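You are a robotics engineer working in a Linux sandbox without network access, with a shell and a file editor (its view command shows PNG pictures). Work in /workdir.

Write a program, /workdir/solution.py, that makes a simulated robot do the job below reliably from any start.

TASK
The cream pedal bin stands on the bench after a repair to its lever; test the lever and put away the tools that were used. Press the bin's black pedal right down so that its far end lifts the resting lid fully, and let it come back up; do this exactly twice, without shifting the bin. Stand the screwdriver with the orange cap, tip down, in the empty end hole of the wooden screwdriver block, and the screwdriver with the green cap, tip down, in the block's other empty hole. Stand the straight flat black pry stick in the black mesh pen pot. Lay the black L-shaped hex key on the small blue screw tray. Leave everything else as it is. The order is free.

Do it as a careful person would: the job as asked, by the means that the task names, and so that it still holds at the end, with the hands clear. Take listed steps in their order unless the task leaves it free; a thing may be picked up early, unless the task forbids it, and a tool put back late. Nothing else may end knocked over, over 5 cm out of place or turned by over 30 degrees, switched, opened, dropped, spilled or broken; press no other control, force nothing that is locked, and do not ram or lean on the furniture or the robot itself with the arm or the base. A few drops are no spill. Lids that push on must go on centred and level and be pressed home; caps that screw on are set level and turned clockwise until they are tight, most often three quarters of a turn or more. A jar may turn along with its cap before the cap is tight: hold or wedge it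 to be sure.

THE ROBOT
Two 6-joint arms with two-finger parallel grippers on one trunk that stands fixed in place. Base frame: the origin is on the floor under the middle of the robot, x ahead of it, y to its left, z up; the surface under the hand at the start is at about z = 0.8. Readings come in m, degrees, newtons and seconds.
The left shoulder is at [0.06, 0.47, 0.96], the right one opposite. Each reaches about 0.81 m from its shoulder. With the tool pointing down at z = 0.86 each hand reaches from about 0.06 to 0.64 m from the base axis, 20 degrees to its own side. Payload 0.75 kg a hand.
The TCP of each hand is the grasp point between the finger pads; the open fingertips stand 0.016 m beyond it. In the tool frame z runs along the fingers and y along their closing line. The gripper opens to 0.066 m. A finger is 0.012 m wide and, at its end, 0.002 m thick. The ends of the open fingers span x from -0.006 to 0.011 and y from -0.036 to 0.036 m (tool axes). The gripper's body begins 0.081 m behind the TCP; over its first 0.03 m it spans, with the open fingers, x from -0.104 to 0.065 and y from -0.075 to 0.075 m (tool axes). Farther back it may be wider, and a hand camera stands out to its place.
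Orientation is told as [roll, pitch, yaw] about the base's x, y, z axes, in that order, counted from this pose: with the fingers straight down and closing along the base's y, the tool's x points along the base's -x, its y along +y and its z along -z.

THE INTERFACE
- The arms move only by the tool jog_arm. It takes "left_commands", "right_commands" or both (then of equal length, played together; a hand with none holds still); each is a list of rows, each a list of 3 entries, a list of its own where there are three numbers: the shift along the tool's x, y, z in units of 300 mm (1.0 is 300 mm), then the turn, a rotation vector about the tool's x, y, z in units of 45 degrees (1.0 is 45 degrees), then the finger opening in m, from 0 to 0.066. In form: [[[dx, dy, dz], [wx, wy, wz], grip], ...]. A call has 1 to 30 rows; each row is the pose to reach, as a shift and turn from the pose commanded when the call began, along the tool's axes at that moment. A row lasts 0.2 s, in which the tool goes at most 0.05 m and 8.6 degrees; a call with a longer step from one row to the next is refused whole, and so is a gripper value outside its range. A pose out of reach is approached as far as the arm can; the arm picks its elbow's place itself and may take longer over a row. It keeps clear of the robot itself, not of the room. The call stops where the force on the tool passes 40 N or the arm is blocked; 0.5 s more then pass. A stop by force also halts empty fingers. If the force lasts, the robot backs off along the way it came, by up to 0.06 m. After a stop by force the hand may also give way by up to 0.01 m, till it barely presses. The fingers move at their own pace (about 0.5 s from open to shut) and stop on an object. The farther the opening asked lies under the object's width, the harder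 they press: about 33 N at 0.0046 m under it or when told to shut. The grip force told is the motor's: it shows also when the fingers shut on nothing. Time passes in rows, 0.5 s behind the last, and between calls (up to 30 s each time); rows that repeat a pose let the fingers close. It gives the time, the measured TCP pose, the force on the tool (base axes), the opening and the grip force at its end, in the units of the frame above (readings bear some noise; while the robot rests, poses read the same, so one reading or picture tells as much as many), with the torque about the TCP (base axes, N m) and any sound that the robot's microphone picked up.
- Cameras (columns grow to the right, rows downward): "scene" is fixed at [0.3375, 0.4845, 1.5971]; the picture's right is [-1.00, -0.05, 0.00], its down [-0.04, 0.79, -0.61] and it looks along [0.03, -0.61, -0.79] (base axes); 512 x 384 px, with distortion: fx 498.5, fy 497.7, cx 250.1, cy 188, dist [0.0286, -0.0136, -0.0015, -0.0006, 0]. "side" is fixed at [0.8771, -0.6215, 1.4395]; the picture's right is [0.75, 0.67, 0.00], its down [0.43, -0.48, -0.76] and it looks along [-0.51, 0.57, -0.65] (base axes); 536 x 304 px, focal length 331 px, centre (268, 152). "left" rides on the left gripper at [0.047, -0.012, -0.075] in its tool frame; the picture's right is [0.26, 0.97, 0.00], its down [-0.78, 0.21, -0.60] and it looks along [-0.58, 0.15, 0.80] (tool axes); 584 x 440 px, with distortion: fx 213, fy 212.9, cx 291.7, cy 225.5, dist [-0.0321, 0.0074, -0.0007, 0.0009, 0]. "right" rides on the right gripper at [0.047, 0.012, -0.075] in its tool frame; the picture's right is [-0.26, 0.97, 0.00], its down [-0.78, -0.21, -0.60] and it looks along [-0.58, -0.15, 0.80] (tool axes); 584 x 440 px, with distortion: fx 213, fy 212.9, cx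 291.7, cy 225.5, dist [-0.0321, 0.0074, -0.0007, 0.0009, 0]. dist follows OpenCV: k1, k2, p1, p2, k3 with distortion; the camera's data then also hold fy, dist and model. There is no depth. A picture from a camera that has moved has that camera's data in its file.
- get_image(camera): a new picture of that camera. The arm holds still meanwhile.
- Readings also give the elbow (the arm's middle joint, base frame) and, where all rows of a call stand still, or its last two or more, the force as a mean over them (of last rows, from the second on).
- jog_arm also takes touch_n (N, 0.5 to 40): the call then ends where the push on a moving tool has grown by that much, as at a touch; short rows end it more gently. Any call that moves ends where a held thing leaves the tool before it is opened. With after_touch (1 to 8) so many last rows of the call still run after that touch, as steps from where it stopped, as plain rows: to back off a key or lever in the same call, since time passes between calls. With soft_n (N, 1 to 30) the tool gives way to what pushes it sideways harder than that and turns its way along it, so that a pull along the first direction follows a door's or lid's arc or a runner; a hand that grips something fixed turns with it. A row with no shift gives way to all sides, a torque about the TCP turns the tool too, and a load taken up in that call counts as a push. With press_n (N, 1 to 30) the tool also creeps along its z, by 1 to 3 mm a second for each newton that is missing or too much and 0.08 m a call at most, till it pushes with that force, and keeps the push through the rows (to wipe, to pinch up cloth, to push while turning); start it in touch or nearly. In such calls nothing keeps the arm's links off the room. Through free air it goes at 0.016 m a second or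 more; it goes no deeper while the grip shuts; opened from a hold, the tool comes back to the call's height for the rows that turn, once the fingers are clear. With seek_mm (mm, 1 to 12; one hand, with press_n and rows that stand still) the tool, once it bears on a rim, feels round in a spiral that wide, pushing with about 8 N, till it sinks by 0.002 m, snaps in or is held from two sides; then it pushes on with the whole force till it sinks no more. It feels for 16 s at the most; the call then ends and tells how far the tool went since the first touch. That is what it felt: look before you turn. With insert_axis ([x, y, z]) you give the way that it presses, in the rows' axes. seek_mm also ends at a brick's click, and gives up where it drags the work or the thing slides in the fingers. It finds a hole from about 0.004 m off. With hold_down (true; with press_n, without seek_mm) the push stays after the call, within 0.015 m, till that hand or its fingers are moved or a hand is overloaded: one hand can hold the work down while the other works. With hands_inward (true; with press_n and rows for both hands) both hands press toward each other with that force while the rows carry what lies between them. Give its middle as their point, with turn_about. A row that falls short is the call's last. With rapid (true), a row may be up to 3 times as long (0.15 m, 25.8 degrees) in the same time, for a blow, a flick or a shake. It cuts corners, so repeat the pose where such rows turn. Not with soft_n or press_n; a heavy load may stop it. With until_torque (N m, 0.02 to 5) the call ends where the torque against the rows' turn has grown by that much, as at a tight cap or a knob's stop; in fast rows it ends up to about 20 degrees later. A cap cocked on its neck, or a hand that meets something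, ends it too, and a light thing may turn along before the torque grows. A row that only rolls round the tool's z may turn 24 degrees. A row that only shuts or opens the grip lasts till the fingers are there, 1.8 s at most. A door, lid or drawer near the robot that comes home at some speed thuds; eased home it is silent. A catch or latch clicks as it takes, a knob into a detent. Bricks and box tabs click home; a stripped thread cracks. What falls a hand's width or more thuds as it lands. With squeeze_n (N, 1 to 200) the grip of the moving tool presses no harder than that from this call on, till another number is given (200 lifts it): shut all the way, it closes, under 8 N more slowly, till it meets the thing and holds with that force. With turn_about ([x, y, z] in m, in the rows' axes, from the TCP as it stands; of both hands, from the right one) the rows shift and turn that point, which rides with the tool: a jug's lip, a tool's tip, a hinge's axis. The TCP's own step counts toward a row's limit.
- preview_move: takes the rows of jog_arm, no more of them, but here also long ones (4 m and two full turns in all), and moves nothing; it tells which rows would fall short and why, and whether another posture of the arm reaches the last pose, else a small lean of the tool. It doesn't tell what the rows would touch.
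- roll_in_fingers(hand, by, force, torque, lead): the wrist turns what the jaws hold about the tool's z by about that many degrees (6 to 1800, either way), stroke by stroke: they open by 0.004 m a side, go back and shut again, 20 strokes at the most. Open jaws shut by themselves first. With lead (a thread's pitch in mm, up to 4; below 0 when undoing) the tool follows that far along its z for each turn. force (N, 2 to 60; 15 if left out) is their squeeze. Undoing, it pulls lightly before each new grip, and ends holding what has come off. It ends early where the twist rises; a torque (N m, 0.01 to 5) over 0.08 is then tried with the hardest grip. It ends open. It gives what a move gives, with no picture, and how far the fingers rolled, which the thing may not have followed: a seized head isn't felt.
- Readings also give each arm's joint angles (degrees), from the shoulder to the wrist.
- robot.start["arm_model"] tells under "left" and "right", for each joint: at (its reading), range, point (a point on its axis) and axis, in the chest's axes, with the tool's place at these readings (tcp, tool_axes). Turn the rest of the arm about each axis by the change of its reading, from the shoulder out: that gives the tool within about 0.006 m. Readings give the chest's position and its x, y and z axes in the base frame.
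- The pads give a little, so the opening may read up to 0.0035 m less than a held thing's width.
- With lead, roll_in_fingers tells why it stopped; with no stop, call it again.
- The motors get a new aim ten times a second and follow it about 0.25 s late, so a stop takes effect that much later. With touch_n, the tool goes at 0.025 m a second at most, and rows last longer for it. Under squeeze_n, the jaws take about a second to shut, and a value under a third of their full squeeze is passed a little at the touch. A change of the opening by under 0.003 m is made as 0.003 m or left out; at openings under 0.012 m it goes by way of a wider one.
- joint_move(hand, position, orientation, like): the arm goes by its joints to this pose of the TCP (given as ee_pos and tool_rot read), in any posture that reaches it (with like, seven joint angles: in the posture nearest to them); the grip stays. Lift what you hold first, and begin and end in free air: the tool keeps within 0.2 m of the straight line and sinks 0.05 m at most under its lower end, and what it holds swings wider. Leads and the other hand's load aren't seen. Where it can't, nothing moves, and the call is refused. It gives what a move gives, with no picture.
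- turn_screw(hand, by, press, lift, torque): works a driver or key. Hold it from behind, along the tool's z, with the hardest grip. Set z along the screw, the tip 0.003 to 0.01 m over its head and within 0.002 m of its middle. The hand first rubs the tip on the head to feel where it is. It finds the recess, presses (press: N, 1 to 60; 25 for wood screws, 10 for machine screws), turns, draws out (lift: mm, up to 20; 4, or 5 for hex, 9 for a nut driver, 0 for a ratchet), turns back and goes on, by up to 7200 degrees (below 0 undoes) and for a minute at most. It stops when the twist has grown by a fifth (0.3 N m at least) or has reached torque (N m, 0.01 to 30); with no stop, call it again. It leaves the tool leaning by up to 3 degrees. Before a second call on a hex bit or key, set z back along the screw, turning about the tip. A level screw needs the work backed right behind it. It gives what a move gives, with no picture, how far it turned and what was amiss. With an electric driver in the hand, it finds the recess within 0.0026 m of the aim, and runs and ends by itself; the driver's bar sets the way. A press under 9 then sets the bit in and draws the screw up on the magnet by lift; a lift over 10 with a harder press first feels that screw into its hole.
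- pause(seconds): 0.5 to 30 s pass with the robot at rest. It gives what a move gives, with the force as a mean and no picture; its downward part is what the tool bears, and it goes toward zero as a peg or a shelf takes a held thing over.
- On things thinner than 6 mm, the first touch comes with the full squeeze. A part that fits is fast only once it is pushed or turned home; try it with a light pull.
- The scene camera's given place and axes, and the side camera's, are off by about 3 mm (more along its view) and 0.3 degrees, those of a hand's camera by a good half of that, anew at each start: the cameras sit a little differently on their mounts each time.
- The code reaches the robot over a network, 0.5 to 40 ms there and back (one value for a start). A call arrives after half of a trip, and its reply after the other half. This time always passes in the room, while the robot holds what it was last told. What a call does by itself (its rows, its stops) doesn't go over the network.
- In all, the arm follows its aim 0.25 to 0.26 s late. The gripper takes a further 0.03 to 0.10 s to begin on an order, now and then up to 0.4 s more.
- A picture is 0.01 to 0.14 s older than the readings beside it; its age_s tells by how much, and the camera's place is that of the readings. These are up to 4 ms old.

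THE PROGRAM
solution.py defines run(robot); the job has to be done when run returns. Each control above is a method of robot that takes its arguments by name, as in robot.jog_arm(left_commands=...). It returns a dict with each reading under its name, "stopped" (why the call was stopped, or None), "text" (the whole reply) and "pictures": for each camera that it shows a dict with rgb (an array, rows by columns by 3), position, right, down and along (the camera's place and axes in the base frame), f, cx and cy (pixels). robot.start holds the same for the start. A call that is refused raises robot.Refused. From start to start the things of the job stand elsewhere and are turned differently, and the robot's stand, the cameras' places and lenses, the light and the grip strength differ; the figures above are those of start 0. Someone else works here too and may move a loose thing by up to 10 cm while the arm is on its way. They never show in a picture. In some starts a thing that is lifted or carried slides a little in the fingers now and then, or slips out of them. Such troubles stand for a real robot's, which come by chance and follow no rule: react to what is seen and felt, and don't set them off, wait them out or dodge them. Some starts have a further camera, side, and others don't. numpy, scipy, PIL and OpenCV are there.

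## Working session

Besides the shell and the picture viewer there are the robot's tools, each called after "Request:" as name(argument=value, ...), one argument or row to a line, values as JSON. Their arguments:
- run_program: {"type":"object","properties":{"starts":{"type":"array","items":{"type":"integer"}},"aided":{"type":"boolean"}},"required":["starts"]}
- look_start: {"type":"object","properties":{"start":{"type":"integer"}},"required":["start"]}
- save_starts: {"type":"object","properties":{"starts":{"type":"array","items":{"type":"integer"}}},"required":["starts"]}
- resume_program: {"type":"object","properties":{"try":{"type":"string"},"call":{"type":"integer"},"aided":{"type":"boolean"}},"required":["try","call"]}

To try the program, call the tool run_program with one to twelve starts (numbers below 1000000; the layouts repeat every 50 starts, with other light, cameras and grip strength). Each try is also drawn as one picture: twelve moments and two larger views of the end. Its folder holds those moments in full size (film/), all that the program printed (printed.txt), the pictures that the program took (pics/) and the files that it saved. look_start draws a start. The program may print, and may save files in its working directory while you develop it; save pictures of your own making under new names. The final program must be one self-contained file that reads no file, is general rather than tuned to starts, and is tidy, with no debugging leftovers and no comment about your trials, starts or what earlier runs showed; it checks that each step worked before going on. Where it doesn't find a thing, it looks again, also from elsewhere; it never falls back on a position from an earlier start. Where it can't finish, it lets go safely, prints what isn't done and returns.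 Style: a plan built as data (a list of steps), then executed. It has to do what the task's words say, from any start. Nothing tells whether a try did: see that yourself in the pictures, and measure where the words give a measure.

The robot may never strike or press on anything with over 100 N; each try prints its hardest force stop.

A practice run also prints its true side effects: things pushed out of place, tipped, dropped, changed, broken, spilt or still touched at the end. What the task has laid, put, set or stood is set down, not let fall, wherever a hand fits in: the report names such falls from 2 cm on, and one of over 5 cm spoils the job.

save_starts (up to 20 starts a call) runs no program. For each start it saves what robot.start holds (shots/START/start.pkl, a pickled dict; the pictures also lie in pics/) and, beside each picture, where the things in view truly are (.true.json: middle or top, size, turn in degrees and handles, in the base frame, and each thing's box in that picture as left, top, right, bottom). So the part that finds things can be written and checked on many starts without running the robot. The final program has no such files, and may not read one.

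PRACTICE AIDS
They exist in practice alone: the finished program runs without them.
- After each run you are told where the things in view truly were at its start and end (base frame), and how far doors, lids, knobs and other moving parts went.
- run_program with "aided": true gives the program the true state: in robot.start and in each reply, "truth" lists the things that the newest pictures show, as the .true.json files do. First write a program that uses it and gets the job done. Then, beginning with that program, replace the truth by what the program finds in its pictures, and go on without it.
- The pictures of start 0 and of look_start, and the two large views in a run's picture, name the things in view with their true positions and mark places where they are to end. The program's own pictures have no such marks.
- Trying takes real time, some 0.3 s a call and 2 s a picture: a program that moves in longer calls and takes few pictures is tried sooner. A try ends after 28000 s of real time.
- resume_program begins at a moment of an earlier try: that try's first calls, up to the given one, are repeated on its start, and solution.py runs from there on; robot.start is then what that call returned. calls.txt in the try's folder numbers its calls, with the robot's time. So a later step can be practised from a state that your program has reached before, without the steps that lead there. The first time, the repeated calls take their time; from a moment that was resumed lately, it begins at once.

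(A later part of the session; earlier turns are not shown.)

View /workdir/dev/s0.png

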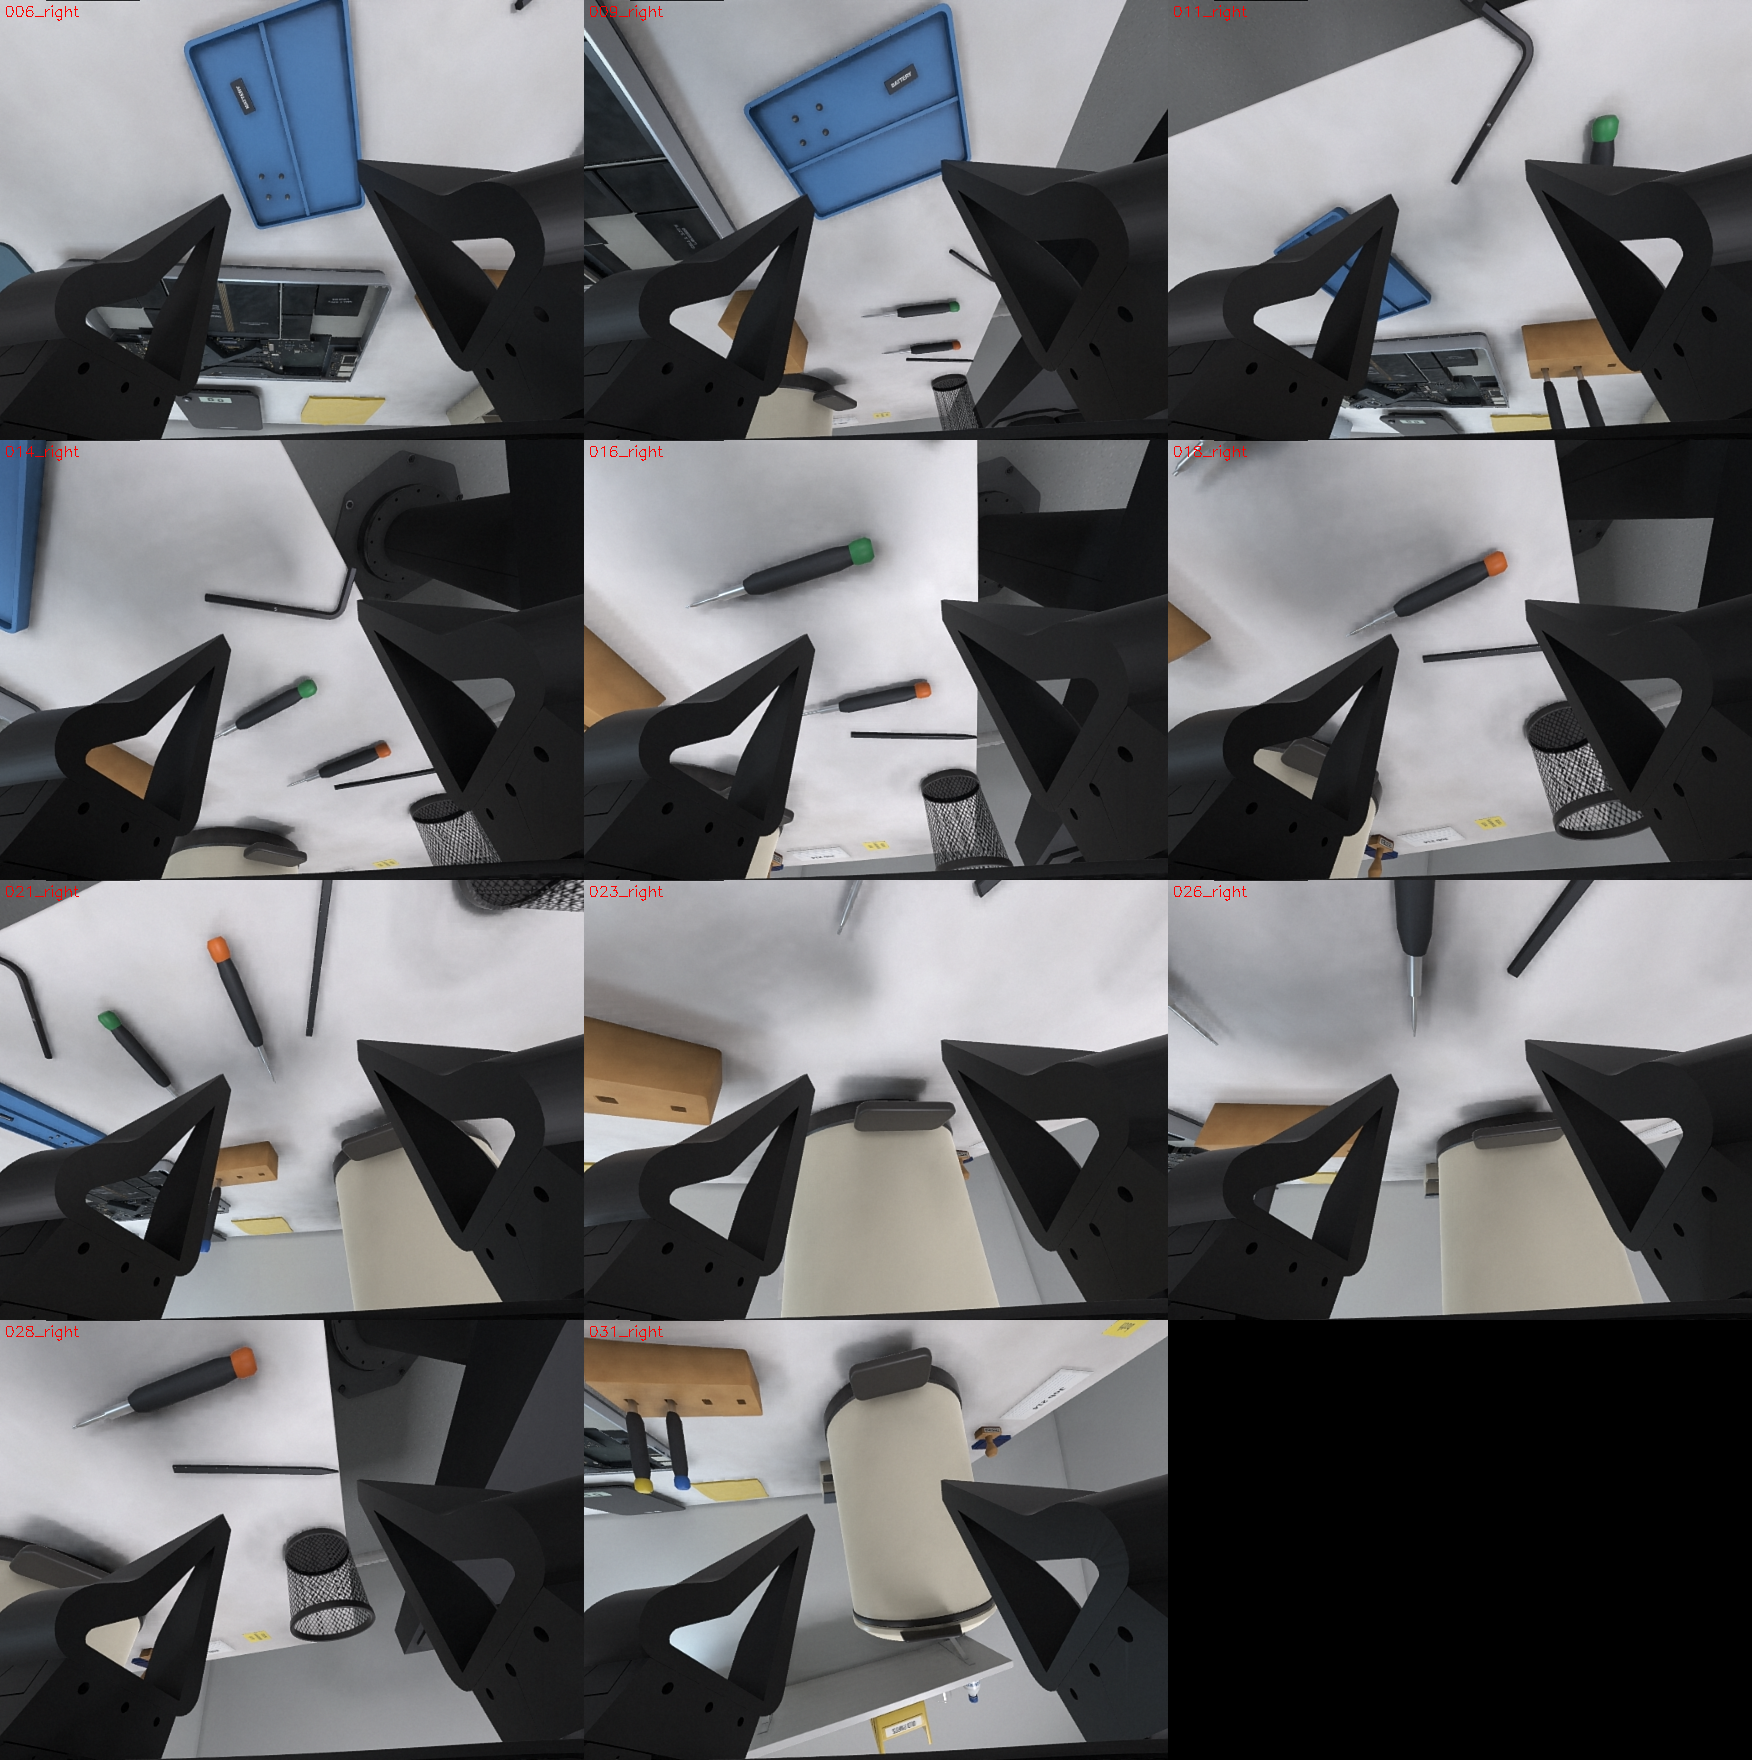

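View /workdir/dev/s1.png

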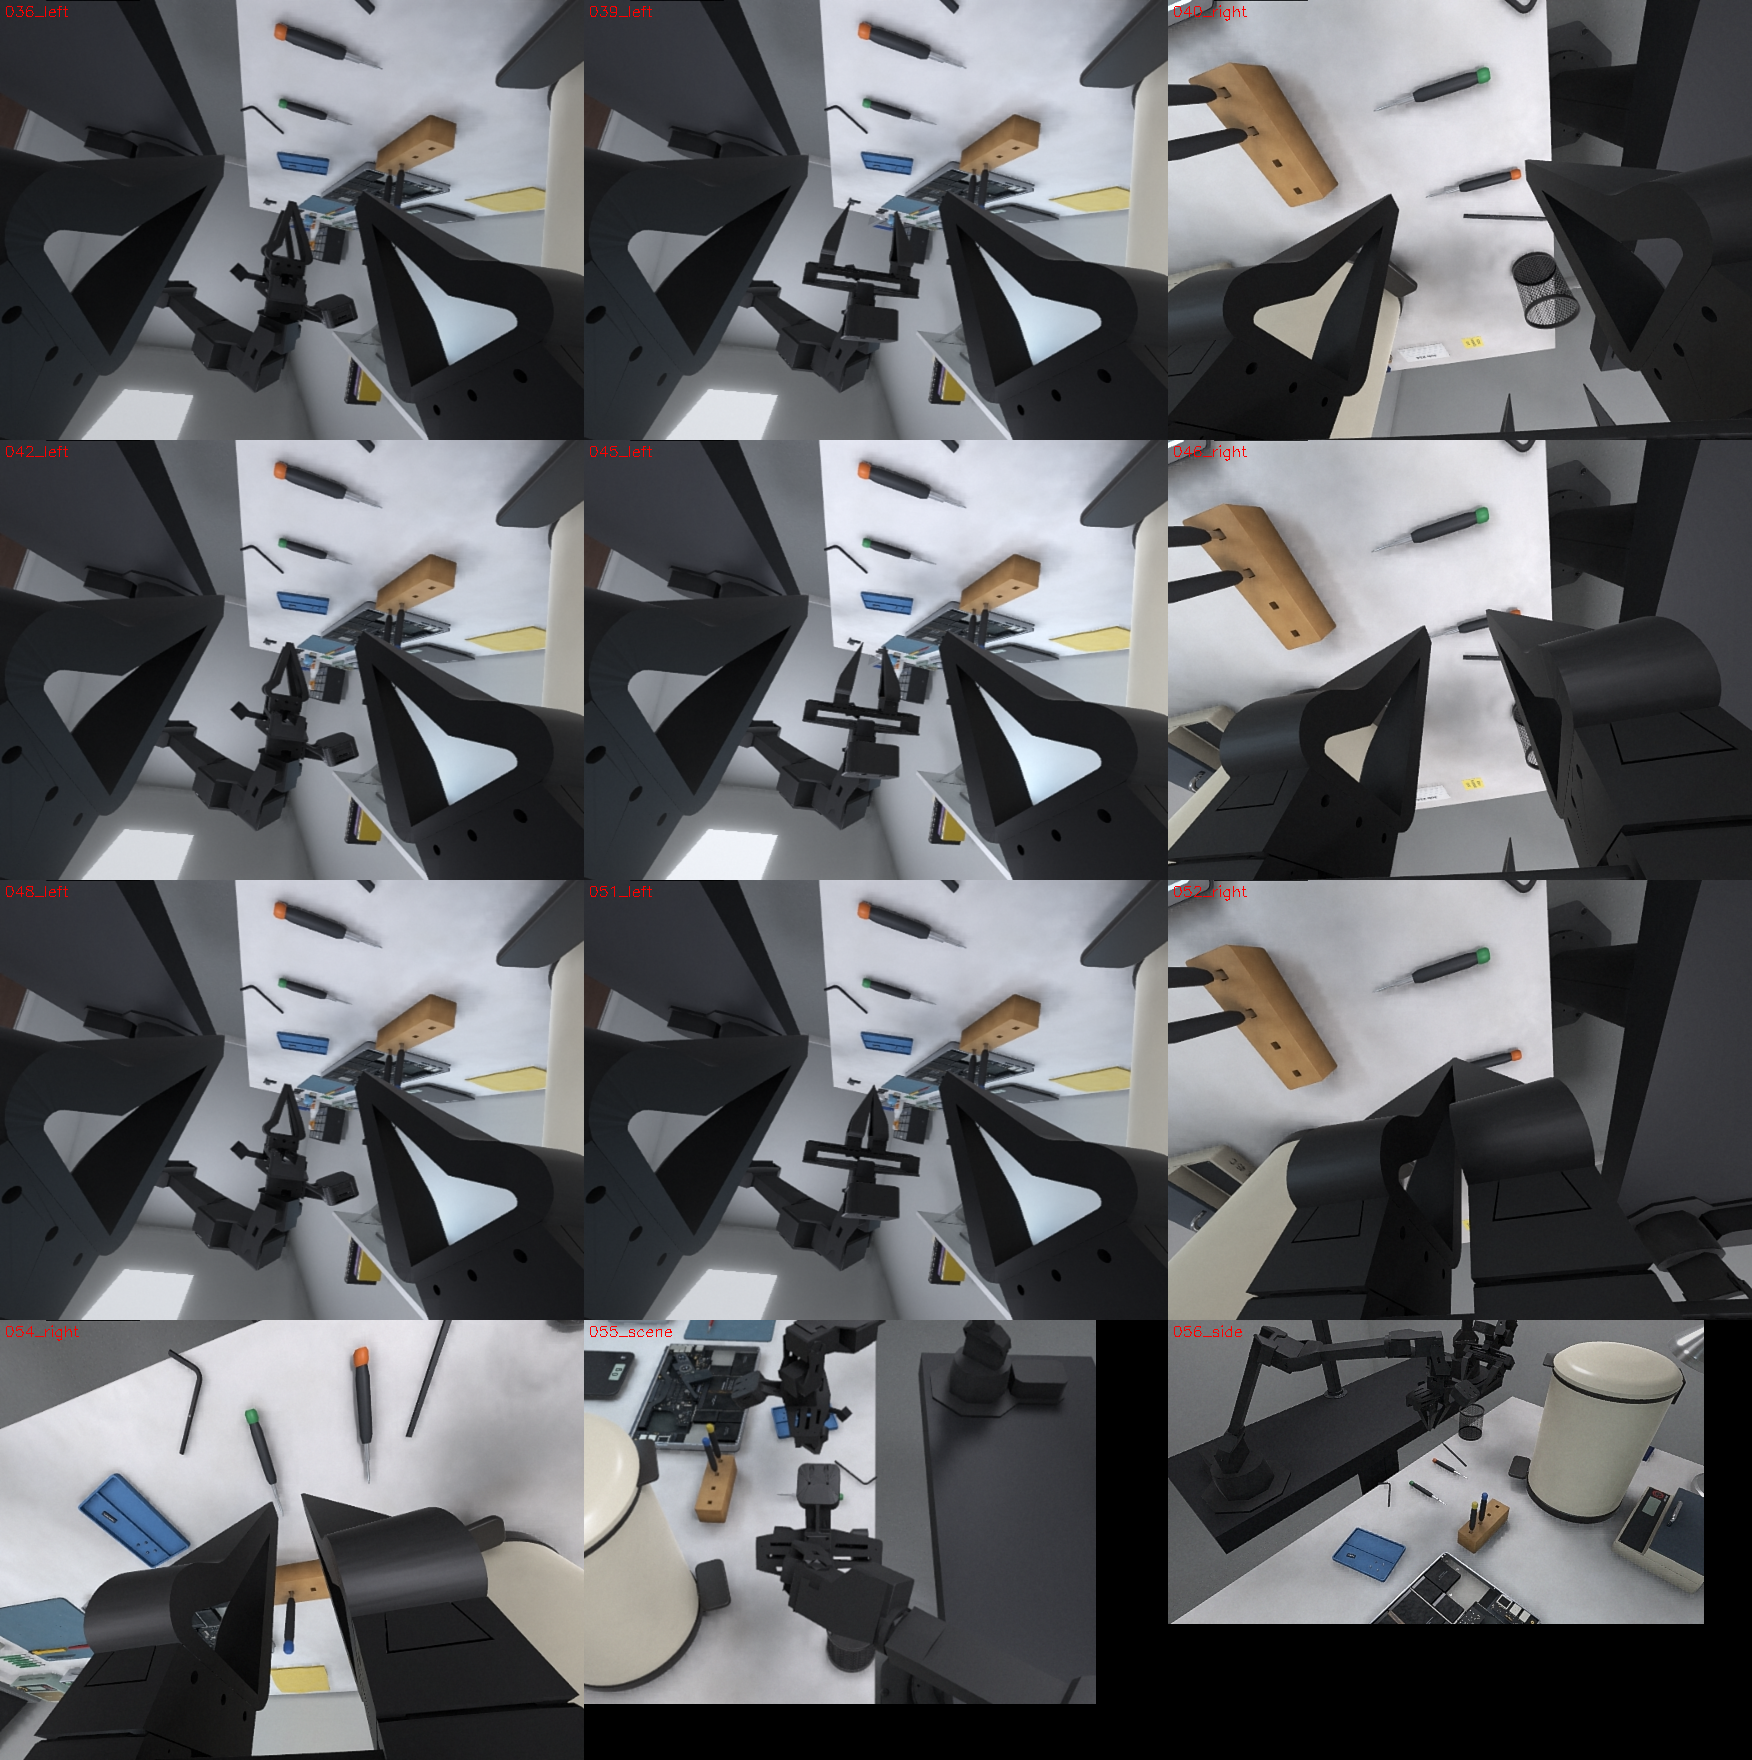

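```bash
cd /workdir; ls; ls dev runs; cat dev/truth.py; cat dev/kin.py; cat dev/probe_head.py; cat dev/probe2.py
```

```text
dev
pics
runs
shots
solution.py
start0
dev:
__pycache__
an0.py
an1.py
an2.py
fit0.py
fitbox.py
geo.py
kin.py
mont.py
probe2.py
probe_head.py
s0.png
s1.png
sheet.py
truth.py

runs:
004_start0
005_start0
005_start100
006_start0
import json,glob,pickle,os
def truth(i):
    T={}
    for f in glob.glob(f'/workdir/shots/{i}/pics/*.true.json'):
        for t in json.load(open(f))['things']: T[t['name']]=t
    return T
def start(i): return pickle.load(open(f'/workdir/shots/{i}/start.pkl','rb'))
IDS=sorted(int(a) for a in os.listdir('/workdir/shots'))
import numpy as np
from scipy.spatial.transform import Rotation as Rot
def Ry(a): c,s=np.cos(a),np.sin(a); return np.array([[c,0,s],[0,1,0],[-s,0,c]])
def Rzr(a): c,s=np.cos(a),np.sin(a); return np.array([[c,-s,0],[s,c,0],[0,0,1]])
L1=np.hypot(0.3,0.05955); A1=np.arctan2(0.05955,0.3); L2=0.3; L3=0.1997
SH={'left':np.array([0.06,0.47,0.96]),'right':np.array([0.06,-0.47,0.96])}
LO=np.radians([-168,-100,8,-168,-100,-168]); HI=np.radians([168,66,172,168,121,168])
def q6(h,q7):
    q=np.radians(np.delete(np.array(q7,float),2)); return q*[-1,1,1,-1,1,-1] if h=='left' else q
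def q7(h,q):
    q=np.degrees(q*[-1,1,1,-1,1,-1] if h=='left' else q); return np.insert(q,2,0).tolist()
def fk(h,q,full=False):
    A=Rzr(q[0]); E=SH[h]+A@Ry(q[1]+A1)[:,2]*L1; B=A@Ry(q[1]+q[2]); W=E+B[:,2]*L2; C=B@Rzr(q[3]); R=C@Ry(q[4])@Rzr(q[5]); p=W+R[:,2]*L3
    if full: return p,R,np.array([SH[h],SH[h],E,W,W,W]),np.array([[0,0,1],A[:,1],A[:,1],B[:,2],C[:,1],R[:,2]])
    return p,R
def jac(h,q):
    p,R,P,A=fk(h,q,True); return np.vstack([np.cross(A,p-P).T,A.T])
def ik(h,p,R,lim=True):
    W=p-R[:,2]*L3-SH[h]; d=np.linalg.norm(W)
    if d>=L1+L2-1e-4: return []
    q0=np.arctan2(W[1],W[0]); g=np.arctan2(np.hypot(W[0],W[1]),W[2]); a=np.arccos((L1*L1+d*d-L2*L2)/(2*L1*d)); b=np.arccos((L2*L2+d*d-L1*L1)/(2*L2*d))
    q1=g-a-A1; q2=g+b-q1; M=(Rzr(q0)@Ry(q1+q2)).T@R; out=[]
    for s in(1,-1):
        q=np.array([q0,q1,q2,np.arctan2(s*M[1,2],s*M[0,2]),s*np.arccos(np.clip(M[2,2],-1,1)),np.arctan2(s*M[2,1],-s*M[2,0])])
        if not lim or ((q>LO)&(q<HI)).all(): out.append(q)
    return out
def near(h,p,R,q):
    s=ik(h,p,R,False); return min(s,key=lambda a:abs(a-q).sum())
import numpy as np, pickle, os, time, sys
from scipy.spatial.transform import Rotation as Rot
R0=np.diag([-1.,1,-1])
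def rotm(rpy): return Rot.from_euler('xyz',rpy,degrees=True).as_matrix()@R0
def rpy(R): return Rot.from_matrix(R@R0.T).as_euler('xyz',degrees=True)
class Bot:
    def __init__(s,robot):
        s.r=robot; s.last=robot.start; s.log=[('start',robot.start)]
        s.cmd={h:s.pose(h) for h in('left','right')}; s.g={h:s.last[h+'_gripper_width'] if s.last[h+'_gripper_width']<0.065 else 0.066 for h in('left','right')}
    def pose(s,h): return np.array(s.last[h+'_ee_pos']),rotm(s.last[h+'_tool_rot'])
    def rec(s,tag,o): s.last=o; s.log.append((tag,o)); return o
    def go(s,h,p=None,R=None,g=None,step=0.03,ang=6,hold=0,tag='',**kw):
        p0,Ra=s.cmd[h]; p=p0 if p is None else np.array(p,float); R=Ra if R is None else R
        if g is not None: s.g[h]=g
        d=Ra.T@(p-p0); w=Rot.from_matrix(Ra.T@R).as_rotvec()
        n=int(max(1,np.ceil(np.linalg.norm(d)/step),np.ceil(np.degrees(np.linalg.norm(w))/ang)))
        if n+hold>30:
            s.go(h,(p0+p)/2,Ra@Rot.from_rotvec(w/2).as_matrix(),g,step,ang,0,tag,**kw); return s.go(h,p,R,g,step,ang,hold,tag,**kw)
        rows=[[(d*min(k,n)/n/0.3).tolist(),(np.degrees(w)*min(k,n)/n/45).tolist(),s.g[h]] for k in range(1,n+1+hold)]
        o=s.rec(('go',h,tag,p,R),s.r.jog_arm(**{h+'_commands':rows},**kw)); s.cmd[h]=(p,R)
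        q,Q=s.pose(h)
        print(tag,h,'t',o['clock'],'err',np.round((q-p)*1000,1),np.round(Rot.from_matrix(Q@R.T).as_rotvec(degrees=True),1),'F',o[h+'_ft_force'],'w',o[h+'_gripper_width'],'q',o[h+'_joint angles'],'stop',o['stopped'],list(o.get('pictures',{})))
        return o
    def pic(s,c,tag=''): return s.rec(('pic',c,tag),s.r.get_image(camera=c))
    def save(s): pickle.dump(s.log,open('log.pkl','wb'))
import sys; sys.path.insert(0,'/workdir/dev')
from probe_head import *; from kin import *
class JB(Bot):
    def __init__(s,robot):
        Bot.__init__(s,robot); s.qc={h:near(h,*s.cmd[h],q6(h,s.last[h+'_joint angles'])) for h in s.cmd}
    def jgo(s,h,q,g=None,hold=2,tag='',speed=1.0,quiet=False,**kw):
        if g is not None: s.g[h]=g
        q0=s.qc[h]; n=1
        while True:
            P=[fk(h,q0+(q-q0)*k/n) for k in range(n+1)]
            if all(np.linalg.norm(a[0]-b[0])<0.04*speed and Rot.from_matrix(a[1].T@b[1]).magnitude()<np.radians(8*speed) for a,b in zip(P,P[1:])) and abs(q-q0).max()/n<np.radians(9*speed): break
            n+=1
        if n>18: s.jgo(h,(q+q0)/2,g,0,tag,speed,True,**kw); return s.jgo(h,q,g,hold,tag,speed,quiet,**kw)
        p0,Ra=s.cmd[h]; P=P[1:]+[P[-1]]*hold
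        rows=[[(Ra.T@(p-p0)/0.3).tolist(),(Rot.from_matrix(Ra.T@R).as_rotvec(degrees=True)/45).tolist(),s.g[h]] for p,R in P]
        o=s.rec(('jgo',h,tag,q),s.r.jog_arm(**{h+'_commands':rows},**kw)); s.cmd[h]=P[-1]; s.qc[h]=q
        if not quiet or o['stopped']: print(tag,h,o['clock'],'lag',np.round(np.degrees(q6(h,o[h+'_joint angles'])-q),1),'F',o[h+'_ft_force'],o['stopped'])
        return o
    def to(s,h,p,R,**kw):
        sol=[q for q in ik(h,np.array(p,float),R) if q[4]>0]
        if not sol: print('no ik',p); return
        return s.jgo(h,sol[0],**kw)
```

```bash
cd /workdir; cat dev/fit0.py; cat dev/an0.py; cat dev/an2.py; cat solution.py; ls runs/006_start0 runs/006_start0/pics
```

```text
import numpy as np, cv2, itertools
from scipy.spatial.transform import Rotation as Rot
from scipy.ndimage import map_coordinates
def rv(w): return cv2.Rodrigues(np.asarray(w,float))[0]
def unit(v): return v/np.linalg.norm(v,axis=-1,keepdims=True)
class View:
    def __init__(s,p):
        s.p=p; s.t=np.array(p['position'],float); R=np.array([p['right'],p['down'],p['along']],float).T
        u,_,v=np.linalg.svd(R); s.R=u@v; s.R0=s.R.copy(); s.t0=s.t.copy()
        s.f=np.array([p['f'],p.get('fy',p['f'])]); s.c=np.array([p['cx'],p['cy']]); s.k=np.array(p.get('dist',np.zeros(5)),float)
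        rgb=p['rgb'].astype(np.float32); s.h,s.w=rgb.shape[:2]
        lum=rgb.mean(2); sel=(lum>np.percentile(lum,75))&(lum<np.percentile(lum,97)); white=np.median(rgb[sel],0)
        n=cv2.GaussianBlur(rgb/white,(0,0),0.6); r,g,b=n[...,0],n[...,1],n[...,2]; m=n.max(2); t=n.sum(2)+0.25
        s.n=n
        s.ch={'dark':1-np.clip(n.min(2),0,1),'wood':3*(r-b)/t,'blue':3*(b-r)/t,'green':3*(g-(r+b)/2)/t,'black':1-np.clip(m,0,1)}
    def project(s,X,R=None,t=None):
        Y=(X-(s.t if t is None else t))@(s.R if R is None else R); z=np.maximum(Y[...,2:],1e-3); q=Y[...,:2]/z
        r2=np.minimum((q*q).sum(-1,keepdims=True),4.); k1,k2,p1,p2,k3=s.k; x,y=q[...,:1],q[...,1:]
        q=q*(1+r2*(k1+r2*(k2+r2*k3)))+np.concatenate([2*p1*x*y+p2*(r2+2*x*x),p1*(r2+2*y*y)+2*p2*x*y],-1)
        return q*s.f+s.c
    def at(s,ch,uv): return map_coordinates(s.ch[ch],[uv[...,1],uv[...,0]],order=1,mode='nearest')
    def inside(s,uv,m=2): return (uv[...,0]>m)&(uv[...,0]<s.w-1-m)&(uv[...,1]>m)&(uv[...,1]<s.h-1-m)
def rod(eye,a,b,r,n,ch):
    d=unit(b-a); P=a+np.linspace(0,1,n)[:,None]*(b-a); N=unit(np.cross(P-eye,d))
    return [(np.vstack([P+r*N,P-r*N]),np.tile(d,(2*n,1)),np.vstack([N,-N]),ch)]
def boxsil(eye,c,R,half,n,ch):
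    out=[]; e=(eye-c)@R
    for i in range(3):
        j,k=(i+1)%3,(i+2)%3
        for sj,sk in itertools.product([-1,1],repeat=2):
            if (sj*e[j]>half[j])!=(sk*e[k]>half[k]):
                m=max(2,int(half[i]*2/n)); P=np.zeros((m,3)); P[:,i]=np.linspace(-1,1,m)*max(half[i]-0.007,0.001); P[:,j]=sj*half[j]; P[:,k]=sk*half[k]
                N=sj*R[:,j]+sk*R[:,k]; out.append((c+P@R.T,np.tile(R[:,i],(m,1)),np.tile(N,(m,1)),ch))
    return out
def Rz(a): return rv([0,0,np.radians(a)])
def model(eye,T):
    o=[]
    for n,cap in(('star driver','wood'),('five point driver','green')):
        c=np.array(T[n]['centre']); d=Rz(T[n]['yaw']+90)[:,0]
        o+=rod(eye,c-d*0.040,c+d*0.008,0.0065,8,'dark')
        o+=[(np.array([c-d*0.0675]),np.array([np.cross(d,c-eye)]),np.array([-d]),'dark')]*2
    for n in('flat driver','cross driver'):
        c=np.array(T[n]['centre']); d=np.array([0,0,-1.]); o+=rod(eye,c-d*0.040,c+d*0.008,0.0065,6,'dark')
    t=T['nylon pry stick']; c=np.array(t['centre']); d=Rz(t['yaw'])[:,0]; o+=rod(eye,c-d*0.05,c+d*0.05,0.003,10,'dark')
    for n,ch in(('driver block','wood'),('screw tray','blue')):
        t=T[n]; o+=boxsil(eye,np.array(t['centre']),Rz(t['yaw']),np.array(t['size'])/2,0.008,ch)
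    t=T['pen pot']; 
    return o
def measure(v,parts,span):
    out=[]
    for P,Tn,N,ch in parts:
        u=v.project(P); tu=unit(v.project(P+1e-4*unit(Tn))-u); nu=np.c_[-tu[:,1],tu[:,0]]; nu*=np.sign(((v.project(P+1e-4*N)-u)*nu).sum(1))[:,None]
        s=np.arange(-span-1,span+1.01,0.5); prof=v.at(ch,u[:,None]+s[None,:,None]*nu[:,None]); g=prof[:,:-4]-prof[:,4:]; s=s[2:-2]
        i=np.clip((g*(1-0.4*(s/span)**2)).argmax(1),1,len(s)-2); k=np.arange(len(P)); a,b,c=g[k,i-1],g[k,i],g[k,i+1]
        off=s[i]+0.25*np.clip((a-c)/np.minimum(a-2*b+c,-1e-6),-2,2); ok=(b>0.12)&v.inside(u)&(((P-v.t)@v.R[:,2])>0.02)&(b>=a)&(b>=c)
        if hasattr(v,'mask'): ok&=map_coordinates(v.mask,[u[:,1],u[:,0]],order=0,mode='nearest')==0
        out.append((P[ok],nu[ok],(u+off[:,None]*nu)[ok]))
    return [np.vstack(a) for a in zip(*out)]
def fitcam(v,T,pivot):
    lum=cv2.GaussianBlur(v.n.max(2),(0,0),1.5); m=cv2.morphologyEx((lum<0.4).astype(np.uint8),cv2.MORPH_OPEN,np.ones((21,21),np.uint8)); n,lab=cv2.connectedComponents(m)
    m=np.isin(lab,[l for l in np.unique(lab[-3]) if l]).astype(np.uint8); v.mask=cv2.dilate(m,np.ones((9,9),np.uint8))
    parts=model(v.t,T); best=None
    g=np.radians(np.array(list(itertools.product(np.arange(-7,7.1,1),np.arange(-7,7.1,1),np.arange(-6,6.1,2)))))
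    Rs=Rot.from_rotvec(g@v.R.T).as_matrix(); sc=np.zeros(len(g))
    for P,Tn,N,ch in parts:
        dist=np.linalg.norm(P-v.t,axis=1)[:,None]/v.f[0]; Nn=unit(N)
        for sgn,w in((-2.5,1),(4,-1)):
            X=pivot+np.einsum('nji,mj->nmi',Rs,P+sgn*dist*Nn-pivot); u=v.project(X); ui=v.project(pivot+np.einsum('nji,mj->nmi',Rs,P-pivot))
            sc+=w*(v.at(ch,u)*v.inside(ui)*(map_coordinates(v.mask,[ui[...,1],ui[...,0]],order=0,mode='nearest')==0)).sum(1)
    Q=Rs[sc.argmax()]; v.R=Q@v.R; v.t=pivot+Q@(v.t-pivot)
    for span in(10,8,6,4,3,3,2,2):
        P,n,u=measure(v,model(v.t,T),span)
        for it in range(3):
            f=lambda x:((v.project(P,rv(x[:3])@v.R,v.t+x[3:])-u)*n).sum(1)
            r=f(np.zeros(6)); J=np.stack([(f(np.eye(6)[i]*1e-5)-r)/1e-5 for i in range(6)],1); w=1/(1+(r/(span*0.25))**2)**2
            H=J.T@(J*w[:,None])+np.diag([100]*3+[1e4]*3); x=-np.linalg.solve(H,J.T@(w*r)); v.R=rv(x[:3])@v.R; v.t=v.t+x[3:]
    v.rms=np.sqrt((w*r*r).sum()/w.sum()); v.nin=int((abs(r)<1).sum()); v.H=H; v.pts=(P,u)
def draw(v,parts,sc=1):
    im=cv2.resize(v.p['rgb'][:,:,::-1].copy(),None,fx=sc,fy=sc,interpolation=cv2.INTER_CUBIC)
    for P,*_ in parts:
        for u in v.project(P):
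            if abs(u).max()<2000: cv2.circle(im,tuple(int(round(a)) for a in (u+.5)*sc-.5),1,(0,0,255),-1)
    return im
import sys,pickle; sys.path.insert(0,'/workdir/dev')
from fit0 import *; from truth import *; from probe_head import rotm
np.set_printoptions(precision=1,suppress=True,linewidth=200)
run=sys.argv[1]; L=pickle.load(open(run+'/log.pkl','rb')); T=truth(int(run.split('start')[1])%50)
for n in('flat driver','cross driver','driver block'): assert n in T
ims=[]; out=[]
for tag,o in L:
    if 'left_ee_pos' in o: last=o
    for c,p in o.get('pictures',{}).items():
        if c not in('left','right'): continue
        v=View(p); tcp=np.array(last[c+'_ee_pos']); fitcam(v,T,tcp); Q=v.R@v.R0.T; w=Rot.from_matrix(Q).as_rotvec(degrees=True); Rt=rotm(last[c+'_tool_rot'])
        e=v.t+Q@(tcp-v.t0)-tcp; sd=np.sqrt(np.diag(np.linalg.inv(v.H)))*0.5
        print(c[0],tcp*100,np.round(last[c+'_tool_rot']),'w',w,'wt',Rt.T@w,'e',e*1000,'n',v.nin,'rms %.2f'%v.rms,'sd %.2f %.1f'%(np.degrees(sd[:3].max()),sd[3:].max()*1000))
        ims.append(draw(v,model(v.t,T))); out.append(dict(hand=c,q=last[c+'_joint angles'],tcp=tcp,Rt=Rt,Q=Q,e=e,H=v.H,n=v.nin,F=last[c+'_ft_force'],M=last[c+'_moment'],t=v.t,t0=v.t0))
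pickle.dump((L[0][1]['arm_model'],out),open(run+'/err.pkl','wb'))
ims=ims[::max(1,len(ims)//9)][:9]
while len(ims)%3: ims.append(ims[0]*0)
cv2.imwrite('dev/s0.png',np.vstack([np.hstack(ims[i:i+3]) for i in range(0,len(ims),3)]))
import sys,pickle; sys.path.insert(0,'/workdir/dev')
from kin import *
np.set_printoptions(precision=2,suppress=True,linewidth=220,sign=' ')
def skew(v): return np.array([[0,-v[2],v[1]],[v[2],0,-v[0]],[-v[1],v[0],0]])
def grav(h,q):
    p,R,P,A=fk(h,q,True); E,W=P[2],P[3]
    ms=[(0.8,P[0]+0.7*(E-P[0]),1),(0.32,E+0.35*(W-E),2),(0.41,E+0.83*(W-E),3),(0.115,W+R[:,2]*0.045,4),(0.25,W+R[:,2]*0.075,5),(0.42,p+R@[-0.02,0,-0.095],5),(0.17,p+R@[0,0,-0.06],5)]
    return np.array([sum(A[j]@np.cross(c-P[j],[0,0,-9.81*m]) for m,c,k in ms if k>=j) for j in range(6)])
def run(files,feat,show=False):
  for f in files:
    am,D=pickle.load(open(f+'/err.pkl','rb'))
    for h in('right','left'):
        rows=[];ys=[];Ws=[];prev=None;meta=[]
        for d in D:
            if d['hand']!=h: continue
            q=q6(h,d['q']); dirn=np.zeros(6) if prev is None else np.sign(q-prev); prev=q
            if d['n']<50: continue
            p,R,P,A=fk(h,q,True); c=d['t0']; J=np.vstack([A.T,np.cross(A,c-P).T]); g=grav(h,q)
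            M=np.block([[R,np.zeros((3,3))],[np.zeros((3,3)),R]])
            cols=[(J,np.radians(3)*np.ones(6)),(M,np.r_[[np.radians(0.2)]*3,[0.002]*3])]
            if 'g' in feat: cols.append((J[:,1:]*g[1:]/np.array([6,4,1,1,0.3]),np.radians(2)*np.ones(5)))
            if 's' in feat: cols.append((J[:,3:]*np.tanh(g[3:]/0.02),np.radians(1)*np.ones(3)))
            if 'd' in feat: cols.append((J*dirn,np.radians(1)*np.ones(6)))
            if 't' in feat: cols.append((np.block([[R,np.zeros((3,3))],[-skew(c-p)@R,R]]),np.r_[[np.radians(2)]*3,[0.005]*3]))
            if 'b' in feat: cols.append((np.block([[np.eye(3),np.zeros((3,3))],[-skew(c-SH[h]),np.eye(3)]]),np.r_[[np.radians(1)]*3,[0.005]*3]))
            if 'p' in feat: cols.append((np.vstack([A.T,np.cross(A,c-p).T]),np.radians(3)*np.ones(6)))
            rows.append(np.hstack([a for a,b in cols])); sd=np.concatenate([b for a,b in cols]); ys.append(np.r_[Rot.from_matrix(d['Q']).as_rotvec(),d['t']-d['t0']])
            Ws.append(np.linalg.inv(np.linalg.inv(d['H'])*0.6+np.diag([np.radians(0.15)**2]*3+[0.001**2]*3))); meta.append((q,g,c-p,J))
        w=np.ones(len(rows))
        for it in range(8):
            H=np.diag(1/sd**2)+sum(k*a.T@W@a for a,W,k in zip(rows,Ws,w)); x=np.linalg.solve(H,sum(k*a.T@W@y for a,W,y,k in zip(rows,Ws,ys,w)))
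            r=np.array([y-a@x for a,y in zip(rows,ys)]); chi=np.array([a@W@a for a,W in zip(r,Ws)]); w=1/(1+chi/20)
        e=np.array([a[3:]-np.cross(a[:3],m[2]) for a,m in zip(r,meta)])
        print(f[-10:],h,feat,'n',len(r),'medchi %.1f'%np.median(chi),'rot',np.degrees(np.median(abs(r[:,:3]),0))*1.5,'tcp',np.median(abs(e),0)*1500)
        if show:
            xx=np.where(sd<0.0036,x*1000,np.degrees(x)); print(xx)
            if show>1:
              for a,b,m,c in zip(r,e,meta,chi): print('   ',np.degrees(m[0]).round(),m[1],np.degrees(a[:3]),b*1000,round(c))
if __name__=='__main__':
    for feat in['','g','s','d','t','b','p','gs','gsd','gp','gsdtb']: run(sys.argv[1:],feat,1)
import sys; sys.path.insert(0,'/workdir/dev')
from probe2 import *
def run(robot):
    b=JB(robot)
    try:
        b.to('left',[0.25,0.45,1.08],rotm([0,0,0]),quiet=True)
        for p,r in[([0.40,-0.15,1.0],[0,0,0]),([0.47,-0.38,0.90],[0,0,17]),([0.455,-0.37,0.90],[0,0,100]),([0.36,-0.235,0.88],[0,0,0]),([0.33,-0.21,0.87],[0,0,70]),([0.36,-0.11,0.87],[0,0,90]),([0.37,-0.01,0.88],[0,0,80]),([0.38,0.02,0.92],[0,-10,0]),
                   ([0.45,0.03,0.92],[0,-15,20]),([0.49,0.0,0.90],[0,-30,45]),([0.44,0.0,0.88],[0,-30,25]),([0.33,0.03,0.93],[0,-15,90]),([0.42,0.0,1.05],[0,-55,25])]:
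            if b.to('right',p,rotm(r),quiet=True,hold=4): b.pic('right')
        b.to('right',[0.40,-0.10,1.0],rotm([0,0,0]),quiet=True)
        b.to('left',[0.38,0.10,1.03],rotm([0,-50,-90]),quiet=True,hold=4)
        for g in(0.066,0.03,0.0):
            for yaw in(0,90):
                b.to('right',[0.40,-0.10,1.0],rotm([0,0,yaw]),g=g,quiet=True,hold=5); b.pic('left')
            b.pic('right')
        b.to('right',[0.40,-0.10,1.0],rotm([0,0,0]),g=0.014,quiet=True,hold=5); b.pic('right'); b.pic('scene'); b.pic('side')
        b.to('left',[0.25,0.45,1.08],rotm([0,0,0]),quiet=True)
        b.to('right',[0.30,-0.15,0.95],rotm([0,0,0]),quiet=True)
        for d in([0.3,0,0.25],[0.3,0,0.33],[0.2,0,0.4],[0.5,0,0.4],[0.8,0,0.4]):
            print(d,robot.preview_move(right_commands=[[d,[0,0,0],0.014]])['text'])
        b.to('right',[0.52,-0.10,1.0],rotm([0,-90,10]),quiet=True)
        q=b.qc['right'].copy(); p,R=fk('right',q)
        for k in range(10):
            b.jgo('right',near('right',p+[0,0,-0.003*k],R,q),speed=0.02,hold=0,tag='slow'); print(b.last['right_ee_pos']); o=b.rec(('pause',),robot.pause(seconds=1)); print('   ',o['right_ee_pos'],o['right_ft_force'])
    finally: b.save()
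runs/006_start0:
calls.txt
film
film.png
log.pkl
pics
printed.txt
solution.py

runs/006_start0/pics:
000_left.json
000_left.png
000_right.json
000_right.png
000_scene.json
000_scene.png
000_side.json
000_side.png
004_right.json
004_right.png
006_right.json
006_right.png
009_right.json
009_right.png
011_right.json
011_right.png
014_right.json
014_right.png
016_right.json
016_right.png
018_right.json
018_right.png
021_right.json
021_right.png
023_right.json
023_right.png
026_right.json
026_right.png
028_right.json
028_right.png
031_right.json
031_right.png
036_left.json
036_left.png
039_left.json
039_left.png
040_right.json
040_right.png
042_left.json
042_left.png
045_left.json
045_left.png
046_right.json
046_right.png
048_left.json
048_left.png
051_left.json
051_left.png
052_right.json
052_right.png
054_right.json
054_right.png
055_scene.json
055_scene.png
056_side.json
056_side.png
```

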